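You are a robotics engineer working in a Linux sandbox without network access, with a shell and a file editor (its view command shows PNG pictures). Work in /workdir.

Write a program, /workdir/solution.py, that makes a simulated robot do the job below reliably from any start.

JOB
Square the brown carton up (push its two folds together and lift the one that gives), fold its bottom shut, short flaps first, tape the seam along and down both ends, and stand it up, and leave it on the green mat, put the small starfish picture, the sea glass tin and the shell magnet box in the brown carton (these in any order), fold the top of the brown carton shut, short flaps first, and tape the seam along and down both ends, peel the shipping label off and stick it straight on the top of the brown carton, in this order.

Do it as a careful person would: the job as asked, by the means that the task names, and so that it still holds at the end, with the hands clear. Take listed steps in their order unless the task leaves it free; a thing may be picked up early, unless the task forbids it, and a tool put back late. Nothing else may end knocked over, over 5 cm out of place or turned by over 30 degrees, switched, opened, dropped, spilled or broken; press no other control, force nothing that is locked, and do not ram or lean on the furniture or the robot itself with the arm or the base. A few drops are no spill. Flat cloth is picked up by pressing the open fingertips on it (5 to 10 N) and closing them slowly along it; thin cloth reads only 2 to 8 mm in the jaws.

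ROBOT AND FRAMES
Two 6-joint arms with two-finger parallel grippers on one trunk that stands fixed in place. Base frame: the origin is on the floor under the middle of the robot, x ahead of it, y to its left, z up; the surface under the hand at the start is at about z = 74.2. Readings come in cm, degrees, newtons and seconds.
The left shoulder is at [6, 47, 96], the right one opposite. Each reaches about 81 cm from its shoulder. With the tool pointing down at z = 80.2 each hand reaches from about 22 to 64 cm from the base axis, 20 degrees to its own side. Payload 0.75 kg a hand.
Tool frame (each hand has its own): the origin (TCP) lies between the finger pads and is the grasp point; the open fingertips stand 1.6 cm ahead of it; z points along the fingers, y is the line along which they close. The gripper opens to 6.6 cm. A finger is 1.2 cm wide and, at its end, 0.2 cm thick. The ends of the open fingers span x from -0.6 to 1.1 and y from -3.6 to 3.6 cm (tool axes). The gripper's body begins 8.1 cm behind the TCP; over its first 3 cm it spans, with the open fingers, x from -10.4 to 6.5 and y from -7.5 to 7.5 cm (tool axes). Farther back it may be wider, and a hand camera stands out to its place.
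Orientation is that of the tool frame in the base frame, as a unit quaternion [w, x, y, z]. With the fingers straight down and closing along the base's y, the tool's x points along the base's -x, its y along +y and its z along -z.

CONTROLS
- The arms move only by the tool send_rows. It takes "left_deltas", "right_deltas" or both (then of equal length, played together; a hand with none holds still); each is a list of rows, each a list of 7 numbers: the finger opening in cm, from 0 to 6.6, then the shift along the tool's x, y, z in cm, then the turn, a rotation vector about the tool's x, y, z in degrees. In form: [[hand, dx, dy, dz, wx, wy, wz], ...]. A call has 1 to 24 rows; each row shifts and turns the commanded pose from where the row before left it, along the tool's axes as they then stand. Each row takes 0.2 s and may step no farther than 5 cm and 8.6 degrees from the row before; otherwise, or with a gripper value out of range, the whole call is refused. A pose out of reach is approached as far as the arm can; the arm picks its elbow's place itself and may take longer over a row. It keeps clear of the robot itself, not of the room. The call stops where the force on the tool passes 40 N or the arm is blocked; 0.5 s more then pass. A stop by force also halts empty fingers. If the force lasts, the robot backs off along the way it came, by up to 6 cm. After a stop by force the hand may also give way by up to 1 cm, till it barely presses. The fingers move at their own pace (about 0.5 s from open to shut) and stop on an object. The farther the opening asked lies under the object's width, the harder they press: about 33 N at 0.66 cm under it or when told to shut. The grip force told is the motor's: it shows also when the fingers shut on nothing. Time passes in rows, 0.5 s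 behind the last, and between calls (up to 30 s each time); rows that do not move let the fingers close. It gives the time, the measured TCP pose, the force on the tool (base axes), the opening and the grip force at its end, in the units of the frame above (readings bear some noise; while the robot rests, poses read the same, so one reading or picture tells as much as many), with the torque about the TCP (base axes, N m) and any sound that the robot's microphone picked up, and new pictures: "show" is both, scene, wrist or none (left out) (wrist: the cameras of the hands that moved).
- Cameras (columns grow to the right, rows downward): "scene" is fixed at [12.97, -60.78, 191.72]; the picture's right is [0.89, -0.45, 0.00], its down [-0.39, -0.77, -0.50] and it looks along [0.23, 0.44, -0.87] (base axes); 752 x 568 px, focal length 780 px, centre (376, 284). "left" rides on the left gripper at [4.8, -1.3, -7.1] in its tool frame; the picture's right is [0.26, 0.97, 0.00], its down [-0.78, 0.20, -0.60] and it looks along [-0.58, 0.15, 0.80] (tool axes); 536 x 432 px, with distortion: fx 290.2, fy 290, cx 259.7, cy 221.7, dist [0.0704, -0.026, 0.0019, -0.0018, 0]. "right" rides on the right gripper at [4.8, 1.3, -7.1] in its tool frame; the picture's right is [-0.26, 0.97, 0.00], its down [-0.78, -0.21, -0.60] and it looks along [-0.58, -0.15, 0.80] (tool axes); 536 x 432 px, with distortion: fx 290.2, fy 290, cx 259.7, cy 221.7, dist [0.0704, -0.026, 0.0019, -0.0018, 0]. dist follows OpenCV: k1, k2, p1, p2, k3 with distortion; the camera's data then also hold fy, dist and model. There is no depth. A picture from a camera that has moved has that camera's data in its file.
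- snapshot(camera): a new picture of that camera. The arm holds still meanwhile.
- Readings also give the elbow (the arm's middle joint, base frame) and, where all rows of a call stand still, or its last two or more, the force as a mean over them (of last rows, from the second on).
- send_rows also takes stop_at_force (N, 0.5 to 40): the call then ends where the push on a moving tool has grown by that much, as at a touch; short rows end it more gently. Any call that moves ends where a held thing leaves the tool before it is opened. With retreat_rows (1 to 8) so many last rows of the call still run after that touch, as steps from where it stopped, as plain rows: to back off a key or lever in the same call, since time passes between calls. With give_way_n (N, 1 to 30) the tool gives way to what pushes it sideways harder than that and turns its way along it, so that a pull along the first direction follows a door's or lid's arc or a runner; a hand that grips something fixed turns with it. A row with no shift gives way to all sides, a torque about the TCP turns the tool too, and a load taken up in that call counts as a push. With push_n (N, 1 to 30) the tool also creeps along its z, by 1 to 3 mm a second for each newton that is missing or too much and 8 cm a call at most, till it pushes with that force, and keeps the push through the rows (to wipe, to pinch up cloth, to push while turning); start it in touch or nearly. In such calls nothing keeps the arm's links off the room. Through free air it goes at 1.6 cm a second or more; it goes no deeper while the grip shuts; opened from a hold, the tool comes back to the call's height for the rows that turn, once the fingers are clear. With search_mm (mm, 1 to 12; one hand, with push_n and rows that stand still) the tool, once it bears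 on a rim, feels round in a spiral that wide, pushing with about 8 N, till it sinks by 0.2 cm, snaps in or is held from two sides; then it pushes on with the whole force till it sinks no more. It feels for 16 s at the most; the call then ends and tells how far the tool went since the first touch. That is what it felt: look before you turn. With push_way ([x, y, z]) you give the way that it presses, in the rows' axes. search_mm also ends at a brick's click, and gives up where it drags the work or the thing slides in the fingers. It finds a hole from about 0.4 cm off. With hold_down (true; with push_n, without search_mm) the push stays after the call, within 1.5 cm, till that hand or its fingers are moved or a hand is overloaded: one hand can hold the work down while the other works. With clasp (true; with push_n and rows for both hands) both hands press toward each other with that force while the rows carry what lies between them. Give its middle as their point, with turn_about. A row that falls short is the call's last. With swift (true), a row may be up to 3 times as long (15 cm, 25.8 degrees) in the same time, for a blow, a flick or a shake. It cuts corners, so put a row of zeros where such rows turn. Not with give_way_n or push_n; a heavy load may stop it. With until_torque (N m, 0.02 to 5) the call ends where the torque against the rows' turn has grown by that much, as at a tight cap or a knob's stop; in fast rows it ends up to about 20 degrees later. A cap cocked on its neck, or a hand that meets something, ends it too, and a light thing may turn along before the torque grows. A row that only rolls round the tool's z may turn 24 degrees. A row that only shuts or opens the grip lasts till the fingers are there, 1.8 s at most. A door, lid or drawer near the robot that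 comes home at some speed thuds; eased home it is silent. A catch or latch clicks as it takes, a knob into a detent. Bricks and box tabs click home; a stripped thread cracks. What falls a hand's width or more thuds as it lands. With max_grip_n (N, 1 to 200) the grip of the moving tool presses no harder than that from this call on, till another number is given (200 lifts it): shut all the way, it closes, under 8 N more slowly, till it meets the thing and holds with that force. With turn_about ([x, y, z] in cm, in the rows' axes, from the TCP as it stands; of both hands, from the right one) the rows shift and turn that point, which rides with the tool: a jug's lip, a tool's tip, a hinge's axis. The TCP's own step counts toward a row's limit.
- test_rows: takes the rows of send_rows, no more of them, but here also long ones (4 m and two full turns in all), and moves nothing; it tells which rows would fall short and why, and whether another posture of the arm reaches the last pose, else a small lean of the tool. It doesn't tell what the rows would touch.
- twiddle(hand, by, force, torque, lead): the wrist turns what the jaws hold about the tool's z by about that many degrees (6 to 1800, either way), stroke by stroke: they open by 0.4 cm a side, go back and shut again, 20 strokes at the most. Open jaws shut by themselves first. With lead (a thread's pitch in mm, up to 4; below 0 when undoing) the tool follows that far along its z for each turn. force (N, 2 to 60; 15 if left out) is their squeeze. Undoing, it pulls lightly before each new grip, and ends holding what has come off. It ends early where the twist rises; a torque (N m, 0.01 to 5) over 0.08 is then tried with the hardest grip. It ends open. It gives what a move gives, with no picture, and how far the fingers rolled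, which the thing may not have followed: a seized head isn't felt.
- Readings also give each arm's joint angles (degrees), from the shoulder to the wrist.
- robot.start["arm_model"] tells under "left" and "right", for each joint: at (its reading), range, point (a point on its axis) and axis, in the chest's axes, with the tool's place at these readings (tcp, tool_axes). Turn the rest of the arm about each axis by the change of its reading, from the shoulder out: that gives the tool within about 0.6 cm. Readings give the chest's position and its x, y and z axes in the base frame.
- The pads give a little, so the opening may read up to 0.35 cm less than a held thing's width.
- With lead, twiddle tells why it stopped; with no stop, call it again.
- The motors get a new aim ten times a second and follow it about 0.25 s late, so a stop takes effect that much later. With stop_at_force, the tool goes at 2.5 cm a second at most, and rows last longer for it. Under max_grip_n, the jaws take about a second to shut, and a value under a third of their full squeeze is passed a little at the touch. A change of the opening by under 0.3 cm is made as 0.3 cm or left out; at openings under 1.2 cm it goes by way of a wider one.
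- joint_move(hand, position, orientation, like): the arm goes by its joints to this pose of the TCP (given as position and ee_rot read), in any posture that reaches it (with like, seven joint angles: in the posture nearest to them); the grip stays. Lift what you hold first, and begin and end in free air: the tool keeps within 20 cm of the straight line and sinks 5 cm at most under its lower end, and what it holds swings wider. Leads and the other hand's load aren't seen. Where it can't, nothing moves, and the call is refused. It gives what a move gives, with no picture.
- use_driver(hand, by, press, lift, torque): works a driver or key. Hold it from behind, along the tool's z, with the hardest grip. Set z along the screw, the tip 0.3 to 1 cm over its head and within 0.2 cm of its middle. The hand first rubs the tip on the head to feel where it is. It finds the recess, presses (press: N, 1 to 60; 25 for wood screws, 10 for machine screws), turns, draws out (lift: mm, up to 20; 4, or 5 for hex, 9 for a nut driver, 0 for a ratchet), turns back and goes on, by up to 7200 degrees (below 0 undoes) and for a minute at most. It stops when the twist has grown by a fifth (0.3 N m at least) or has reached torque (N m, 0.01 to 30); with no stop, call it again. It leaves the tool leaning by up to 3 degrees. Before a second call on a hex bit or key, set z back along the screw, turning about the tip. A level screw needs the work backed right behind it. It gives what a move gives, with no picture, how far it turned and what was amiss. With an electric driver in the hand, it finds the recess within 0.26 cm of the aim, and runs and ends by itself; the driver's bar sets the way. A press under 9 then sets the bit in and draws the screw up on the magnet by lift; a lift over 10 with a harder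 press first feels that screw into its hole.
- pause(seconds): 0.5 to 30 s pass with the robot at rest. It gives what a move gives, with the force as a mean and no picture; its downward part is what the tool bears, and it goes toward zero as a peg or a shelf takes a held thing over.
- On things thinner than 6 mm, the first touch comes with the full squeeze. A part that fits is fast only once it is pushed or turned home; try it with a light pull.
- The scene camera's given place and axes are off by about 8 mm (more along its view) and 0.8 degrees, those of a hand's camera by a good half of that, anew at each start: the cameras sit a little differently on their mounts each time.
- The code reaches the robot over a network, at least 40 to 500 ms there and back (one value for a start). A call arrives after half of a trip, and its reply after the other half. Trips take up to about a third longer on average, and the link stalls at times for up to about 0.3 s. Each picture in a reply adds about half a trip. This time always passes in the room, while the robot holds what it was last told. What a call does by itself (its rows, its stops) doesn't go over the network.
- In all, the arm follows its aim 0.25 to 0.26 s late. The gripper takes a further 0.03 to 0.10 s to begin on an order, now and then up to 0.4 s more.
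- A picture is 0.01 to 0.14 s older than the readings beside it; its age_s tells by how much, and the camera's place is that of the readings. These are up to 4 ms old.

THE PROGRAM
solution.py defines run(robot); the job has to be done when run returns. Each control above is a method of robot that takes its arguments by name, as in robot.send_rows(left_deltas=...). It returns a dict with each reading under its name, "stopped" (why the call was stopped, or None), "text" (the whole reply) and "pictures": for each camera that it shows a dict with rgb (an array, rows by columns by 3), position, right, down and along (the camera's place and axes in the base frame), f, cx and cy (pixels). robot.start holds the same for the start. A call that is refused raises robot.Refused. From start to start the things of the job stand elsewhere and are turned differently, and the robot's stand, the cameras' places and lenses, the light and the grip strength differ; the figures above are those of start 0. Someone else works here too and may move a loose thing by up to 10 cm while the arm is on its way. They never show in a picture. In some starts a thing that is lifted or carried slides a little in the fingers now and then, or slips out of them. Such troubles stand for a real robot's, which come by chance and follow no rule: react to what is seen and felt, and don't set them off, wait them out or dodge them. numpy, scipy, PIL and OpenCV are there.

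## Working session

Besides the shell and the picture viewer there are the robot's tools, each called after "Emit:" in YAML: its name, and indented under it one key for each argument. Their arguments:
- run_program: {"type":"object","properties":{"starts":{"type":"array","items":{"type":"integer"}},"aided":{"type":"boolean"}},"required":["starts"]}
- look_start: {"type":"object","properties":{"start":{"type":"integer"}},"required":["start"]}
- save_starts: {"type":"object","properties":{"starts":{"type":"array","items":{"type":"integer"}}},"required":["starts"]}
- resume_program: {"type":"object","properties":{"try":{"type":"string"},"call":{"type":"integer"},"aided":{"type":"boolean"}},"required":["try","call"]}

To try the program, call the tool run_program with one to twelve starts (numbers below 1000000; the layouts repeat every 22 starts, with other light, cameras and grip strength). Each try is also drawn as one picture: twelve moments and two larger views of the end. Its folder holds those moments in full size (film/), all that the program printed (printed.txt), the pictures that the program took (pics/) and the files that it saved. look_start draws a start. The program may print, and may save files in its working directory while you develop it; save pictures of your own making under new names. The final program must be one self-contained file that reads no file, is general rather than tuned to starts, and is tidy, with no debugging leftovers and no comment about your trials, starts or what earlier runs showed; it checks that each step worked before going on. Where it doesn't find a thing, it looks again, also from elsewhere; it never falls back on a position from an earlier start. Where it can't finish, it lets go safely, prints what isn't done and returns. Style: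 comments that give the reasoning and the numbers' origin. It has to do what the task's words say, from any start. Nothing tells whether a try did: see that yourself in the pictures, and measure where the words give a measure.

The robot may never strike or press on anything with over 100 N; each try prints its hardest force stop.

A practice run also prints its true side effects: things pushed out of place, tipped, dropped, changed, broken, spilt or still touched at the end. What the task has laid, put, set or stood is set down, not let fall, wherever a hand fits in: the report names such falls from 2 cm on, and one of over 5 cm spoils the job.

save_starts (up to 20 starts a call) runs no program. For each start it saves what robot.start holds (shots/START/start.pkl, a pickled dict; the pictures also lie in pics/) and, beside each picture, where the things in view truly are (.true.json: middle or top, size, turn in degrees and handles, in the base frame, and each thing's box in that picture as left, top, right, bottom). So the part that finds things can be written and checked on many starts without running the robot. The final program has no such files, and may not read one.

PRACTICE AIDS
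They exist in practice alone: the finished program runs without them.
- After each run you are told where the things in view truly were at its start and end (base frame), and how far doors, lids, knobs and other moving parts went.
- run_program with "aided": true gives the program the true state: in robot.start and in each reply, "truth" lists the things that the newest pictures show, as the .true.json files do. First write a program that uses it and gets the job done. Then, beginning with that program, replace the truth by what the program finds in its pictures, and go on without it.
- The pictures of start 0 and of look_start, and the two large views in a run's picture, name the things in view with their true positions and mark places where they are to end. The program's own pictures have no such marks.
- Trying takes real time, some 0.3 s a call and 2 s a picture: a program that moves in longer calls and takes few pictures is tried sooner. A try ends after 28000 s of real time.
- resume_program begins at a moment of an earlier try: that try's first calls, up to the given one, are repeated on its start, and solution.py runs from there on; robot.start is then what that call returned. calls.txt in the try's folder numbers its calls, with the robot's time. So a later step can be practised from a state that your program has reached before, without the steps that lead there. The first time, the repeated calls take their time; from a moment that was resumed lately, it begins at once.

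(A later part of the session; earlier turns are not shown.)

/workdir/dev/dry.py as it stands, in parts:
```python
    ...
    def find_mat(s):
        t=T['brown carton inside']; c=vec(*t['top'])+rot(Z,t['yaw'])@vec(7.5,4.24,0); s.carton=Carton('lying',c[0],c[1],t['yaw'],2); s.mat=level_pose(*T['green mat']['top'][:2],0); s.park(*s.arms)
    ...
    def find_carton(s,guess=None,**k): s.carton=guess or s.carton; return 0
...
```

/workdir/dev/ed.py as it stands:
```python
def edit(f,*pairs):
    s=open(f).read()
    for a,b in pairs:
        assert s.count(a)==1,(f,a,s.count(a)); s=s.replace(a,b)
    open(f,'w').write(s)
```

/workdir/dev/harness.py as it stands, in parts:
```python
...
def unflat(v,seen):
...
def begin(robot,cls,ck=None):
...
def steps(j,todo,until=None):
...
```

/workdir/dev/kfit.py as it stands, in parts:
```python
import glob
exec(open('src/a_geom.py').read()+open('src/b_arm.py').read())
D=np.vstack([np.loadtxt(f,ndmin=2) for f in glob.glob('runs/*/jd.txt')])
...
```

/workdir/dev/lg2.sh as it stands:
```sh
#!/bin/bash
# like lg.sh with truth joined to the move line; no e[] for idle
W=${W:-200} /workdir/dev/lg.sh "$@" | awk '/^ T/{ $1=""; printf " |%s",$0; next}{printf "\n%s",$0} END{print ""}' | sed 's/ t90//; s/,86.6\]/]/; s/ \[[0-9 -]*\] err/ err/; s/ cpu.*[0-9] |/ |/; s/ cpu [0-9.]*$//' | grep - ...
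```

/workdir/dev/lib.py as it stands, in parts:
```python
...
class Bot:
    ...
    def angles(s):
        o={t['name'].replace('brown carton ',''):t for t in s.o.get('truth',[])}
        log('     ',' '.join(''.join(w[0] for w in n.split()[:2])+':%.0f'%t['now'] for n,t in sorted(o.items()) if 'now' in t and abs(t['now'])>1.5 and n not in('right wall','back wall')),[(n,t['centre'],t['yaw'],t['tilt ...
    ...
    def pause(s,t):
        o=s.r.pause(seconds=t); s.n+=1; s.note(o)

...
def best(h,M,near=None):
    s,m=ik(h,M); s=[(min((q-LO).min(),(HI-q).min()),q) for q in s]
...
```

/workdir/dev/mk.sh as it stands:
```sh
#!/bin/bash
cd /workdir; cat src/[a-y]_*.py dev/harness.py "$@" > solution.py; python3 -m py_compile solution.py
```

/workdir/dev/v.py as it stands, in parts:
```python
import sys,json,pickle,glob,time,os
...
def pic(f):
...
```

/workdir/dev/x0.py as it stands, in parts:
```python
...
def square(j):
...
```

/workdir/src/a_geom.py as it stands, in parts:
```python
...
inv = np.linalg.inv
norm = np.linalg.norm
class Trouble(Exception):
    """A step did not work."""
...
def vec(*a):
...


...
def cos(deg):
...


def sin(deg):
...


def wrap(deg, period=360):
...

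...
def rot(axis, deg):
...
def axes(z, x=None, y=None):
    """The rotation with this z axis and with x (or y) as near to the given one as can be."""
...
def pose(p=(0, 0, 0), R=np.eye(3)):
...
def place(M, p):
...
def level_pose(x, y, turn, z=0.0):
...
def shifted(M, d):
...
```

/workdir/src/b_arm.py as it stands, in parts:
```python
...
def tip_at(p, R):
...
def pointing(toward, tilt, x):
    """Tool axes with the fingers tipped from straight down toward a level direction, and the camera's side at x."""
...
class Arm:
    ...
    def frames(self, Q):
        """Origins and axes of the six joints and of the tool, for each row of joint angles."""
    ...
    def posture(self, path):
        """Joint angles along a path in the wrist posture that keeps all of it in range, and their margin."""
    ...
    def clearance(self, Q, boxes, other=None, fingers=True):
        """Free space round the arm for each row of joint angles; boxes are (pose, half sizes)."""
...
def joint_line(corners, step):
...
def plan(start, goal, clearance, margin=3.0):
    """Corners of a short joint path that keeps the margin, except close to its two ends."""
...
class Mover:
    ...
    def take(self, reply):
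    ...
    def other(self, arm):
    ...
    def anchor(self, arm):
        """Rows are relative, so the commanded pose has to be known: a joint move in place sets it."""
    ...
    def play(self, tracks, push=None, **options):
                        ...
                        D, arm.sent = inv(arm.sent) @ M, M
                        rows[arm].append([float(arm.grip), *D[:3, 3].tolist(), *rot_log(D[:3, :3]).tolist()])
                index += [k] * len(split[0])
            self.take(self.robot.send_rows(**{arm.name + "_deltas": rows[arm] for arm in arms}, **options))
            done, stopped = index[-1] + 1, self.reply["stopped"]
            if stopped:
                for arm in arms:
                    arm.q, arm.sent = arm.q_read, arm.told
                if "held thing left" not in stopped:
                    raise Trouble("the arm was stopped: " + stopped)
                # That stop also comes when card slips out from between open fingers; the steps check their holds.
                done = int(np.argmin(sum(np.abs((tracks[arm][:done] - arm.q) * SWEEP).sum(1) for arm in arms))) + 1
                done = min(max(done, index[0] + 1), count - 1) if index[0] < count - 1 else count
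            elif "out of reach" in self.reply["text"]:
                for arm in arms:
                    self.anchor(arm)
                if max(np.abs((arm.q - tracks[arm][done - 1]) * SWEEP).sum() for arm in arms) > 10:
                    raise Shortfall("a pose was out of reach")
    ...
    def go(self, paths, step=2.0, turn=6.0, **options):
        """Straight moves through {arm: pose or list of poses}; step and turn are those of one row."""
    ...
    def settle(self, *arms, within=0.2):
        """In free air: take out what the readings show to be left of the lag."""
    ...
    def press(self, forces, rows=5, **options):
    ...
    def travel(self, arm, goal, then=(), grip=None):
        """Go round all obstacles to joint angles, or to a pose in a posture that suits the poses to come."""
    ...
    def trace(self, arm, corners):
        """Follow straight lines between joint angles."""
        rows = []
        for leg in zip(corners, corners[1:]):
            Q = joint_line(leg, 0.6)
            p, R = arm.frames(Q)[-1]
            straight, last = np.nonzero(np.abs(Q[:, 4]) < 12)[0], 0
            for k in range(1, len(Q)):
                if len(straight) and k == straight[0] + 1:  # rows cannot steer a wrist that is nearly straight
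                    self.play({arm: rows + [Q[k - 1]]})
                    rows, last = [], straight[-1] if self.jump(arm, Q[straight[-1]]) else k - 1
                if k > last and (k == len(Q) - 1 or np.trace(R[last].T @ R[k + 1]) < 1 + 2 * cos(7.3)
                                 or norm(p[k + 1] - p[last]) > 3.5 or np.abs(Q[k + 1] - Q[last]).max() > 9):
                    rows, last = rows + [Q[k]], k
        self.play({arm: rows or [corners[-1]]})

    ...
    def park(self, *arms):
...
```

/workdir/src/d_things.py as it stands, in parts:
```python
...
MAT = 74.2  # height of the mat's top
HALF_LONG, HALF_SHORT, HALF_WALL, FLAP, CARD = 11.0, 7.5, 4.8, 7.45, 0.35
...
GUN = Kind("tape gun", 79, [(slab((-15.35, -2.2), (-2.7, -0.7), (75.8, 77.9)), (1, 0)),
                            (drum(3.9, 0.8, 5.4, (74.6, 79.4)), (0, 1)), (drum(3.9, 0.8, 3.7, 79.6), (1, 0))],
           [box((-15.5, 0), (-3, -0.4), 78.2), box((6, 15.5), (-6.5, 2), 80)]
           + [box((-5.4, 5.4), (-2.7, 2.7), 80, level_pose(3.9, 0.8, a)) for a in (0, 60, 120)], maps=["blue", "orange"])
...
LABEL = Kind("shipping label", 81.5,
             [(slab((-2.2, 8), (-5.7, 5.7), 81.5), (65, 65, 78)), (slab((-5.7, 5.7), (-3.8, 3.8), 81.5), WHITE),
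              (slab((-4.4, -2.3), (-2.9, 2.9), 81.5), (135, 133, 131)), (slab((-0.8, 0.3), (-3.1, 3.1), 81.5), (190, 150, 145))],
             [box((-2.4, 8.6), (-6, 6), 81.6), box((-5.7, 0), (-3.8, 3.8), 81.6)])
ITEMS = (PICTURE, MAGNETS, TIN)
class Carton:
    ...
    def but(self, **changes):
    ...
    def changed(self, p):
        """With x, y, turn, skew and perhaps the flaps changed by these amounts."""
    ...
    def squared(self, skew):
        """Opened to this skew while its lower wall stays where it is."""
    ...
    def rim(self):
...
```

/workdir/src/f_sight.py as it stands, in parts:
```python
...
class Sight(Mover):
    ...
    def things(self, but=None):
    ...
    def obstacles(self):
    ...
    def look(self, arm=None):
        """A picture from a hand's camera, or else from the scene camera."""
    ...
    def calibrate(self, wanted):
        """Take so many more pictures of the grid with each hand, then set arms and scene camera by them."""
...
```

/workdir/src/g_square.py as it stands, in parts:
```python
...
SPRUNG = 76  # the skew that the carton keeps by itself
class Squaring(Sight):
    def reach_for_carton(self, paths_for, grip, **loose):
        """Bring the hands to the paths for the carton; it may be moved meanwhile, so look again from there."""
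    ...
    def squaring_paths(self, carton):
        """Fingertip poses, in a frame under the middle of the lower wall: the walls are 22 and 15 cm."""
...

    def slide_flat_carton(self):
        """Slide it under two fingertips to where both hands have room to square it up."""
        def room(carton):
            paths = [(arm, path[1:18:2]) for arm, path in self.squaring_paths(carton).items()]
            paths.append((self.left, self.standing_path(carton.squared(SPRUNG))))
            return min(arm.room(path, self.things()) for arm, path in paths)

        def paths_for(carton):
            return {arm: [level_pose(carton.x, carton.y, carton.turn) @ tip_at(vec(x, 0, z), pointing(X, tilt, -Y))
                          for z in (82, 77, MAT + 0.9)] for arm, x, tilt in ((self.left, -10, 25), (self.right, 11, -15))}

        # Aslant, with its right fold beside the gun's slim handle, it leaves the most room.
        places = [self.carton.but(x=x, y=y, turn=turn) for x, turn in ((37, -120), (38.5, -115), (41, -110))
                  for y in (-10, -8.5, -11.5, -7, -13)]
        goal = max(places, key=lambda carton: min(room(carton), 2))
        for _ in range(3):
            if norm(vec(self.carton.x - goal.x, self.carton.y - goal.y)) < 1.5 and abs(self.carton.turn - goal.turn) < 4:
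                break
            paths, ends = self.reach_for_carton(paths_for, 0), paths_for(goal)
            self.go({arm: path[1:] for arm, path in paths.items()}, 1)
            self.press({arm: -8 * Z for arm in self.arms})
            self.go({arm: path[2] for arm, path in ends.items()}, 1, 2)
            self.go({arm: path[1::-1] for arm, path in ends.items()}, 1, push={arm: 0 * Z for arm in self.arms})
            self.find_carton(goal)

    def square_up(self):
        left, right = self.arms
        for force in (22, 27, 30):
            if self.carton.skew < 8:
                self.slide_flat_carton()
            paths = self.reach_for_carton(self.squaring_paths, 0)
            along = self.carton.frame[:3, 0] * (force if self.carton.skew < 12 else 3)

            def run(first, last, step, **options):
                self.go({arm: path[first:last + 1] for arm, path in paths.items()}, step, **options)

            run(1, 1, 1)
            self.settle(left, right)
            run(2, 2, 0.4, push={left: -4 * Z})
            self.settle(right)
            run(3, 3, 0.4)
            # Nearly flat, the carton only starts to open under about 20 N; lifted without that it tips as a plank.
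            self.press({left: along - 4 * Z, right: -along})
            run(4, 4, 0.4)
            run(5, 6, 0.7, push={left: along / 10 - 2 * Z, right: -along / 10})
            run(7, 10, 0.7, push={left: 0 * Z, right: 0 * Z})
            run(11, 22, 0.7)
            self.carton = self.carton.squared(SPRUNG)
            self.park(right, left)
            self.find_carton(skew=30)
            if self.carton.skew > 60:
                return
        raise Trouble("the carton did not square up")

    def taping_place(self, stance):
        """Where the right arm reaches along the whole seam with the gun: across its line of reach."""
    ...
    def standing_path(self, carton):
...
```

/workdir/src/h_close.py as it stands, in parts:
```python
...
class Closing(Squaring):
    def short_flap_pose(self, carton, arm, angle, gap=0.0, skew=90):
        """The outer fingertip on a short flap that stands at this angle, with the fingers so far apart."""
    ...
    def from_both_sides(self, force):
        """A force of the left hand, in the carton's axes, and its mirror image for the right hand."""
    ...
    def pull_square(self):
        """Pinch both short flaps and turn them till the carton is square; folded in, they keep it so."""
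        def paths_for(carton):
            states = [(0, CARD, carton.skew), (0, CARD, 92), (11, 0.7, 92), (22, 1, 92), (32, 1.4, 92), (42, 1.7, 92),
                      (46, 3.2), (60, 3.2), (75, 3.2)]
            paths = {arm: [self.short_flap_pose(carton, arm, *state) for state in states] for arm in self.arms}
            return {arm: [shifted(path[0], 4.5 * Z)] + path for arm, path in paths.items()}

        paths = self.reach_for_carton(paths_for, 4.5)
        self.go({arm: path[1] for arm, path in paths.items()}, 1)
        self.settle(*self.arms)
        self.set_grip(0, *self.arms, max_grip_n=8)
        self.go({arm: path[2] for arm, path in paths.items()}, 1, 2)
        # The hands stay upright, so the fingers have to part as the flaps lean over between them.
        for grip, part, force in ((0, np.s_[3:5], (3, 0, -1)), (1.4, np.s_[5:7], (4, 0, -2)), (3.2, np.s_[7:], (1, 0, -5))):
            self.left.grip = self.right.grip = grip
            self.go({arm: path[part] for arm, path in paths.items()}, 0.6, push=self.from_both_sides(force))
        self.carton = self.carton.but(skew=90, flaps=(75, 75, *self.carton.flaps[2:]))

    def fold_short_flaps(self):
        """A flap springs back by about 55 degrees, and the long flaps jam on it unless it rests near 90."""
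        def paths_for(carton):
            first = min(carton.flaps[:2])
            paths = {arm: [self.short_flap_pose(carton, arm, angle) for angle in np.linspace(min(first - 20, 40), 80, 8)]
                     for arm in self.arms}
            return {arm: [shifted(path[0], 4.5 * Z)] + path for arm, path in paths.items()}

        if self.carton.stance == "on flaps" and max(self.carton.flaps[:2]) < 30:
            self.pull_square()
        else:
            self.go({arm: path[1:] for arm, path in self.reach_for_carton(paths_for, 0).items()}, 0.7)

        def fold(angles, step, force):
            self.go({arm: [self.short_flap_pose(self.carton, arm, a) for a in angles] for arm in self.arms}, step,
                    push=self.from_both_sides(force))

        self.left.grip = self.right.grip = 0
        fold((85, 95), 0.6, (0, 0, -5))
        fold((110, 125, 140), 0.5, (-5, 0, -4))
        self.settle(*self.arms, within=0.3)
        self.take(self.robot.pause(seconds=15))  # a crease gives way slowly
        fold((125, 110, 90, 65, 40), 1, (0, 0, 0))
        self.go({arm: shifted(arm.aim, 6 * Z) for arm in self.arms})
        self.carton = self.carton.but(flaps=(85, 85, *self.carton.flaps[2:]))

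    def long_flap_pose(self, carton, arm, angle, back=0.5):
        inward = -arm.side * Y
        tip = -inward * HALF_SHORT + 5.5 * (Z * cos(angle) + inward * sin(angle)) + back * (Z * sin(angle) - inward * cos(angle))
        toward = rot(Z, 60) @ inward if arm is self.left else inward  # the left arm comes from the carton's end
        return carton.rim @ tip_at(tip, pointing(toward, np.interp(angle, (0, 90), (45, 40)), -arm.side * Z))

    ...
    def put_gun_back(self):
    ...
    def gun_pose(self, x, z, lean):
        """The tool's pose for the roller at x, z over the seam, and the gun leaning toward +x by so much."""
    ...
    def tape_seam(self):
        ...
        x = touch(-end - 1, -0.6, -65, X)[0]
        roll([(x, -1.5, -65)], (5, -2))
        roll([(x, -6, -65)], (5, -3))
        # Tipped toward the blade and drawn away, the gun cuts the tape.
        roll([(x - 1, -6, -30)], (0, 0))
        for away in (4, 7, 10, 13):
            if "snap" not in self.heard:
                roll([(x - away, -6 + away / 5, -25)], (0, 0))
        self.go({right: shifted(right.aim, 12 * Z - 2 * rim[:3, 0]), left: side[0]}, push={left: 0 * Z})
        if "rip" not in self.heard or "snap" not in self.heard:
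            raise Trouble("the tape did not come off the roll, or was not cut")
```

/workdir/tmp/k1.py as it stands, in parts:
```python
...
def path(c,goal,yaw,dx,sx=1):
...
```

View /workdir/tmp/m.png

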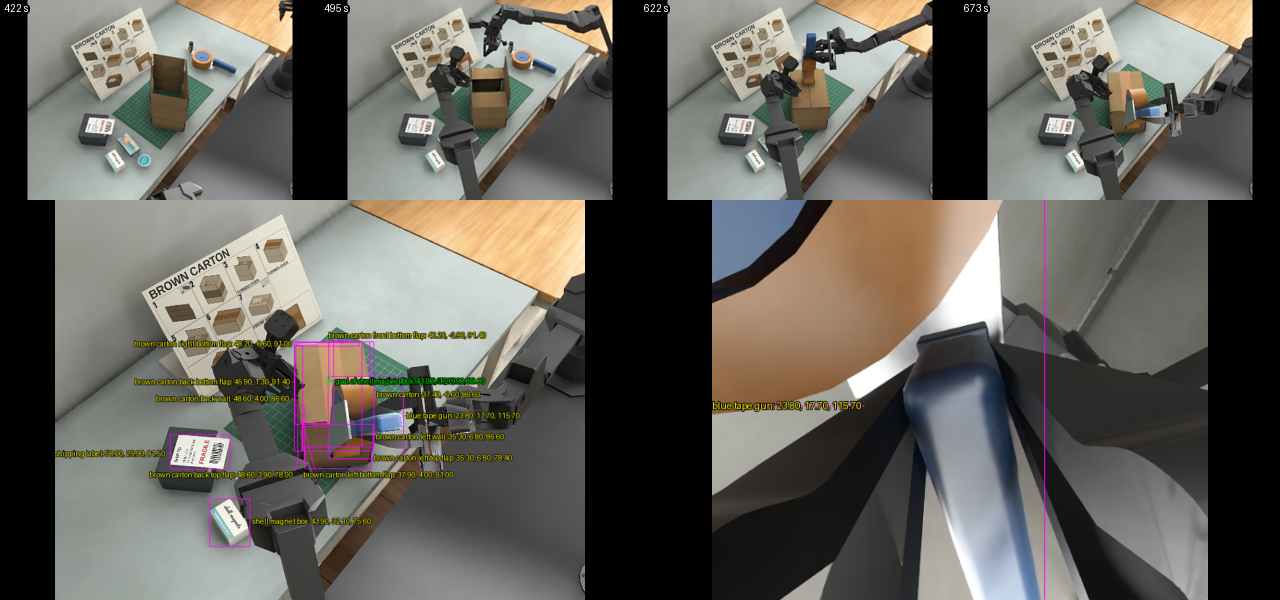

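```bash
cd /workdir && cat > dev/ck.py <<'E'
exec(open('/workdir/dev/v.py').read())
exec(open('/workdir/dev/harness.py').read())
def load(run,call=None):
    f=sorted(glob.glob(f'/workdir/runs/{run}*/ck_{call or "*"}.pkl'),key=lambda s:int(s.split('_')[-1][:-4]))[-1]
    c=pickle.load(open(f,'rb')); cls=[v for v in globals().values() if isinstance(v,type) and issubclass(v,Mover)]; j=object.__new__(max(cls,key=lambda c:len(c.__mro__))); j.__dict__.update(unflat(c[4],{})); j.tr=c[3]; return j
E
cat > /tmp/t3.py <<'E'
exec(open('/workdir/dev/ck.py').read())
j=load('050'); R=j.right; np.set_printoptions(precision=0)
down=j.gun_home@j.gun_grip; goal=R.posture([shifted(down,10*Z),down])[0][0]; boxes=j.obstacles()
c=plan(R.q,goal,lambda Q:R.clearance(Q,boxes,j.left)); print(np.array(c))
Q=joint_line(c,6); print(np.column_stack([Q,R.clearance(Q,boxes,j.left),R.frames(Q)[-1][0]])[:10])
E
python3 /tmp/t3.py; tail -2 runs/050*/log.txt | head -1; grep STOP runs/050*/log.txt; cat runs/050*/printed.txt | tail -3
```

```text
[[  87.   39.   43.  109.  -51. -134.]
 [  89.   19.   48.   91.  -32. -148.]
 [  28.    1.  115.    7.   26. -167.]
 [   6.    7.  123.   -1.   41. -174.]]
[[  87.   39.   43.  109.  -51. -134.    5.   24.   18.  117.]
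 [  87.   36.   43.  107.  -49. -135.    5.   23.   18.  120.]
 [  88.   34.   44.  105.  -47. -137.    6.   22.   18.  123.]
 [  88.   31.   45.  102.  -44. -139.    7.   22.   17.  126.]
 [  88.   29.   45.  100.  -42. -141.    8.   21.   16.  129.]
 [  88.   26.   46.   98.  -39. -142.    8.   20.   15.  132.]
 [  89.   24.   47.   96.  -37. -144.    9.   19.   14.  135.]
 [  89.   21.   47.   93.  -35. -146.   11.   18.   13.  138.]
 [  89.   19.   48.   91.  -32. -148.   13.   17.   11.  141.]
 [  87.   18.   50.   89.  -31. -148.   13.   18.   11.  140.]]
<run_path>.Trouble: the arm was stopped: stopped in row 6 (right hand): the arm was blocked; the commanded pose is now the measured one
302 STOP stopped in row 6 (right hand): the arm was blocked; the commanded pose is now the measured one
```

```bash
cd /workdir
python3 - <<'E'
import sys,json; sys.path.insert(0,'dev'); from ed import edit
edit('src/b_arm.py',('''                if "held thing left" not in stopped:
                    raise Trouble("the arm was stopped: " + stopped)''','''                if "held thing left" not in stopped:
                    raise (Shortfall if "blocked" in stopped else Trouble)("the arm was stopped: " + stopped)'''),
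('''        rows = []
        for leg in''','''        rows, step = [], 2 if arm.weight > 2 else 3.5  # far out, the shoulder cannot lift a load fast
        for leg in'''),("norm(p[k + 1] - p[last]) > 3.5","norm(p[k + 1] - p[last]) > step"),
('''        """Follow straight lines between joint angles."""''','''        """Follow straight lines between joint angles."""'''))
edit('src/h_close.py',('''        self.go({right: shifted(right.aim, 12 * Z - 2 * rim[:3, 0]), left: side[0]}, push={left: 0 * Z})
''','''        self.go({right: self.gun_pose(x - 10, 7, -25), left: side[0]}, 1.5, push={left: 0 * Z})
        self.go({right: self.gun_pose(17, 7, 20)})
'''),
('''            states = [(0, CARD, carton.skew), (0, CARD, 92), (11, 0.7, 92), (22, 1, 92), (32, 1.4, 92), (42, 1.7, 92),
                      (46, 3.2), (60, 3.2), (75, 3.2)]
            paths = {arm: [self.short_flap_pose(carton, arm, *state) for state in states] for arm in self.arms}
            return {arm: [shifted(path[0], 4.5 * Z)] + path for arm, path in paths.items()}

''','''            states = [(0, CARD), (11, 0.7), (22, 1), (32, 1.4), (42, 1.7), (46, 3.2), (60, 3.2), (75, 3.2)]
            pinch = {arm: self.short_flap_pose(carton, arm, 0, CARD, carton.skew) for arm in self.arms}
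            return {arm: [shifted(pinch[arm], 4.5 * Z), pinch[arm]] + [self.short_flap_pose(goal, arm, *state) for state in states]
                    for arm in self.arms}

        goal = self.taping_place(self.carton.stance)
'''),
('''        """Pinch both short flaps and turn them till the carton is square; folded in, they keep it so."""''',
'''        """Pinch both short flaps and pull the carton square, to its place for taping; folded in, they keep it square."""'''),
("self.carton = self.carton.but(skew=90, flaps=(75, 75,","self.carton = goal.but(flaps=(75, 75,"),
('''if self.carton.stance == "on flaps" and max(self.carton.flaps[:2]) < 30:''','''if max(self.carton.flaps[:2]) < 30:'''),
('''        inward = -arm.side * Y
        tip =''','''        inward = -arm.side * Y
        back += np.interp(angle, (-75, -15), (2, 0))  # the edge of a spread flap rides on the finger's shank
        tip ='''))
s=open('src/g_square.py').read()
a=s.index('    def slide_flat_carton'); b=s.index('    def square_up')
s=s[:a]+'''    def slide_carton(self, goal):
        """Slide the flat or shut carton under two fingertips, which grip it better than the mat does."""
        def paths_for(carton):
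            flat = carton.stance == "lying"
            top = level_pose(carton.x, carton.y, carton.turn, MAT + 0.9) if flat else shifted(carton.rim, CARD * Z)
            spots = ((-10, 0), (11, 0)) if flat else ((-7, 4.5), (7, -4.5))  # beside the tape
            return {arm: [top @ tip_at(vec(*spot, z), pointing(X, tilt, -Y)) for z in (7, 2, 0)]
                    for arm, spot, tilt in zip(self.arms, spots, (25, -20))}

        for force in (6, 9, 12):
            if norm(vec(self.carton.x - goal.x, self.carton.y - goal.y)) < 1.2 and abs(self.carton.turn - goal.turn) < 4:
                break
            paths = self.reach_for_carton(paths_for, 0)
            start, push = self.carton, {arm: -force * Z for arm in self.arms}
            way = [paths_for(start.changed(share * vec(goal.x - start.x, goal.y - start.y, goal.turn - start.turn, 0)))
                   for share in (0.25, 0.5, 0.75, 1)]
            self.go({arm: path[1:] for arm, path in paths.items()}, 1)
            self.press(push)
            self.go({arm: [paths[arm][2] for paths in way] for arm in self.arms}, 1, 2)
            self.go({arm: path[1::-1] for arm, path in way[-1].items()}, 1, push={arm: 0 * Z for arm in self.arms})
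            self.find_carton(goal)

    def squaring_place(self):
        """Where both hands have the most room: mostly aslant, with the right fold beside the gun's slim handle."""
        def room(carton):
            paths = [(arm, path[1:18:2]) for arm, path in self.squaring_paths(carton).items()]
            paths.append((self.left, self.standing_path(carton.squared(SPRUNG))))
            return min(arm.room(path, self.things()) for arm, path in paths)

        places = [self.carton.but(x=x, y=y, turn=turn) for x, turn in ((37, -120), (38.5, -115), (41, -110))
                  for y in (-10, -8.5, -11.5, -7, -13)]
        return max(places, key=lambda carton: min(room(carton), 2))

'''+s[b:]
s=s.replace("self.slide_flat_carton()","self.slide_carton(self.squaring_place())")
open('src/g_square.py','w').write(s)
E
cat > src/i_turn.py <<'E'
# ----------------------------------------------------------------------------
# Turning the carton over and opening it wide.
# ----------------------------------------------------------------------------
class Turning(Closing):
    def loading_place(self):
        """Between the arms, wholly on the mat, and within the left hand's reach from end to end."""
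        return self.carton.but(x=max(38, self.mat[0, 3] - 6), y=2, turn=-85)

    def clasp_pose(self, frame, arm, pitch, out=0.0):
        """Both open fingertips on an end wall, below the tape, with the hand raised by pitch toward the frame's z.

        The hands are set off sideways against each other: whichever tips touch, three of them will.
        """
        inward, corner = arm.side * X, 0.85 * np.sign(pitch)  # a tipped finger touches with a corner of its end
        R = pointing(inward, 90 - pitch, Z)
        spot = -inward * (HALF_LONG + CARD + out) + vec(0, 1.65 * arm.side, corner - 2)
        return frame @ tip_at(spot - corner * R[:, 0], R)

    def turning_paths(self, carton, sense):
        """The hands come and go from above, and rock on their fingertips while they roll the carton."""
        def frame(roll, height):
            return level_pose(carton.x, carton.y, carton.turn, height) @ pose(R=rot(X, sense * roll)) @ pose(2 * Z)

        first, last = carton.frame[2, 3] - 2, carton.but(stance="on bottom").frame[2, 3] + 2
        # 93 is high enough for the flaps to swing clear of the mat, and the hands of what lies beside it.
        states = [(0, first, 35, 2.5), (0, first, 35, 0), (0, 93, 30, 0)]
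        states += [(roll, 93, 25 * cos(roll) * abs(cos(roll)), 0) for roll in range(15, 181, 15)]
        states += [(180, 87, -40, 0), (180, last + 1.5, -42, 0), (180, last, -42, 0), (180, last + 0.5, -42, 2.5)]
        paths = {arm: [self.clasp_pose(frame(roll, height), arm, pitch, out) for roll, height, pitch, out in states]
                 for arm in self.arms}
        return {arm: [shifted(path[0], 6 * Z)] + path + [shifted(path[-1], 10 * Z)] for arm, path in paths.items()}

    def turn_over(self):
        def paths_for(carton):
            options = [self.turning_paths(carton, sense) for sense in (1, -1)]
            return max(options, key=lambda paths: min(arm.room(path, self.things()) for arm, path in paths.items()))

        def run(part, step, turn=5, **options):
            self.go({arm: path[part] for arm, path in paths.items()}, step, turn, **options)

        self.slide_carton(self.loading_place())
        paths = self.reach_for_carton(paths_for, 6.6)
        run(1, 1.5)
        self.settle(*self.arms)
        run(2, 0.5)
        self.press(self.from_both_sides((12, 0, 0)))
        run(np.s_[3:-3], 1.2)
        run(-3, 0.4)
        run(-2, 0.5, push=self.from_both_sides((0, 0, 0)))
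        run(-1, 2)
        self.carton = self.carton.but(stance="on bottom", flaps=(0, 0, 0, 0))
        self.park(*self.arms)
        self.find_carton(flaps=5)

    def spread_long_flaps(self):
        """The hand's cameras need the room.  Both at once and from their middles, or the carton would slide or spin."""
        def paths_for(carton):
            def at(arm, angle, off=0.4, up=0.0):
                out = arm.side * Y
                tip = out * HALF_SHORT + 5.5 * (Z * cos(angle) + out * sin(angle)) + off * (Z * sin(angle) - out * cos(angle))
                toward = rot(Z, 35) @ X if arm is self.left else rot(Z, 15) @ -X
                return carton.rim @ tip_at(tip + up * Z, pointing(toward, 30, -toward))

            return {arm: [at(arm, 0, 2.5, 6), at(arm, 0, 2.5)] + [at(arm, angle) for angle in range(0, 121, 15)] for arm in self.arms}

        paths = self.reach_for_carton(paths_for, 0)
        self.go({arm: path[1:3] for arm, path in paths.items()}, 1)
        self.go({arm: path[3:6] for arm, path in paths.items()}, 0.5, push=self.from_both_sides((0, 3, -3)))
        self.go({arm: path[6:] for arm, path in paths.items()}, 0.5, push=self.from_both_sides((0, -2, -5)))
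        self.take(self.robot.pause(seconds=15))
        self.go({arm: path[-2:3:-1] + path[:1] for arm, path in paths.items()}, 1, push=self.from_both_sides((0, 0, 0)))
        self.carton = self.carton.but(flaps=(0, 0, -60, -60))
        self.park(*self.arms)
        self.find_carton(flaps=15)


E
cat > dev/y1.py <<'E'
def inspect(j,z=-3):
    for arm in j.arms:
        c=j.carton; eye=place(c.rim,vec(-arm.side*28,4*arm.side,9)); t=place(c.rim,vec(-arm.side*11,0,z)); best=[]
        for r in range(0,360,30):
            M=pose(eye,axes(t-eye,y=-Z)@rot(Z,r)@rot(X,-12))@inv(arm.mount); Q,m=arm.posture([M]); best.append((min(m,8)+min(3,arm.clearance(Q[:1],j.obstacles(),j.other(arm))[0])-abs(wrap(r))/100,Q[0]))
        j.travel(arm,max(best,key=lambda b:b[0])[1],grip=6.6); j.look(arm); j.park(arm)
def run(robot):
    j=begin(robot,Turning,CK); L,R=j.arms
    def start():
        for a in j.arms: j.anchor(a)
        j.find_mat(); j.calibrate(5)
    def survey(): j.survey(L,ITEMS+(LABEL,)); j.park(L); j.survey(R,(GUN,)); j.park(R)
    def back(): j.put_gun_back(); j.park(R,L); j.find_carton()
    def turn():
        if INSPECT: inspect(j)
        j.turn_over()
    steps(j,[('start',start),('survey',survey),('square',j.square_up),('stand',j.stand_on_top_flaps),('calib',lambda:j.calibrate(4)),
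      ('fold',j.fold_shut),('gun',j.take_gun),('tape',j.tape_seam),('back',back),('turn',turn),('spread',j.spread_long_flaps),
      ('fold2',j.fold_shut),('gun2',j.take_gun),('tape2',j.tape_seam),('back2',back)],UNTIL)
CK=None; UNTIL=None; INSPECT=False
E
dev/mk.sh dev/y1.py && M=8 C=1.5 timeout 900 python3 dev/dry.py 0 9 15
```

```text
0 9s cpu == tape call 86 t 228 square_up.l:6/2.5 take_gun.r:18/-4.1
  File "/workdir/solution.py", line 1603, in steps
    f()
    ~^^
  File "/workdir/solution.py", line 1411, in tape_seam
    raise Trouble("the tape did not come off the roll, or was not cut")
<run_path>.Trouble: the tape did not come off the roll, or was not cut


9 9s cpu == tape call 85 t 218 square_up.l:7/2.5 take_gun.r:8/-2.0
  File "/workdir/solution.py", line 1603, in steps
    f()
    ~^^
  File "/workdir/solution.py", line 1411, in tape_seam
    raise Trouble("the tape did not come off the roll, or was not cut")
<run_path>.Trouble: the tape did not come off the roll, or was not cut


15 10s cpu == tape call 80 t 214 square_up.l:3/0.9 fold_shut.l:6/13.5 take_gun.r:13/-2.0 tape_seam.r:14/0.7
  File "/workdir/solution.py", line 1603, in steps
    f()
    ~^^
  File "/workdir/solution.py", line 1411, in tape_seam
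    raise Trouble("the tape did not come off the roll, or was not cut")
<run_path>.Trouble: the tape did not come off the roll, or was not cut
```

```bash
cd /workdir; ls; ls src dev; wc -l src/*.py dev/*.py
```

```text
__pycache__
dev
pics
runs
shots
solution.py
src
start0
tmp
dev:
base0.py
ck.py
dry.py
dry_a.py
e1.py
e2.py
e3.py
e4.py
e5.py
e6.py
e7.py
e8.py
ed.py
guns.json
guns.py
harness.py
harness_old.py
ikgun.py
jfit.py
kfit.py
lg.sh
lg2.sh
lib.py
mk.sh
mont.py
v.py
x0.py
x1.py
x2.py
x3.py
x4.py
x5.py
y1.py
y2.py

src:
a_geom.py
b_arm.py
c_view.py
d_things.py
e_calib.py
f_sight.py
g_square.py
h_close.py
i_turn.py
   116 src/a_geom.py
   372 src/b_arm.py
   139 src/c_view.py
   127 src/d_things.py
    96 src/e_calib.py
   190 src/f_sight.py
   144 src/g_square.py
   229 src/h_close.py
    76 src/i_turn.py
    49 dev/base0.py
     5 dev/ck.py
    53 dev/dry.py
     4 dev/dry_a.py
    15 dev/e1.py
    19 dev/e2.py
    13 dev/e3.py
    21 dev/e4.py
    21 dev/e5.py
    17 dev/e6.py
    26 dev/e7.py
    19 dev/e8.py
     5 dev/ed.py
     7 dev/guns.py
   116 dev/harness.py
    65 dev/harness_old.py
    18 dev/ikgun.py
    19 dev/jfit.py
    18 dev/kfit.py
   259 dev/lib.py
    15 dev/mont.py
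    16 dev/v.py
    74 dev/x0.py
     4 dev/x1.py
    16 dev/x2.py
    16 dev/x3.py
    18 dev/x4.py
    31 dev/x5.py
    20 dev/y1.py
    18 dev/y2.py
  2486 total
```

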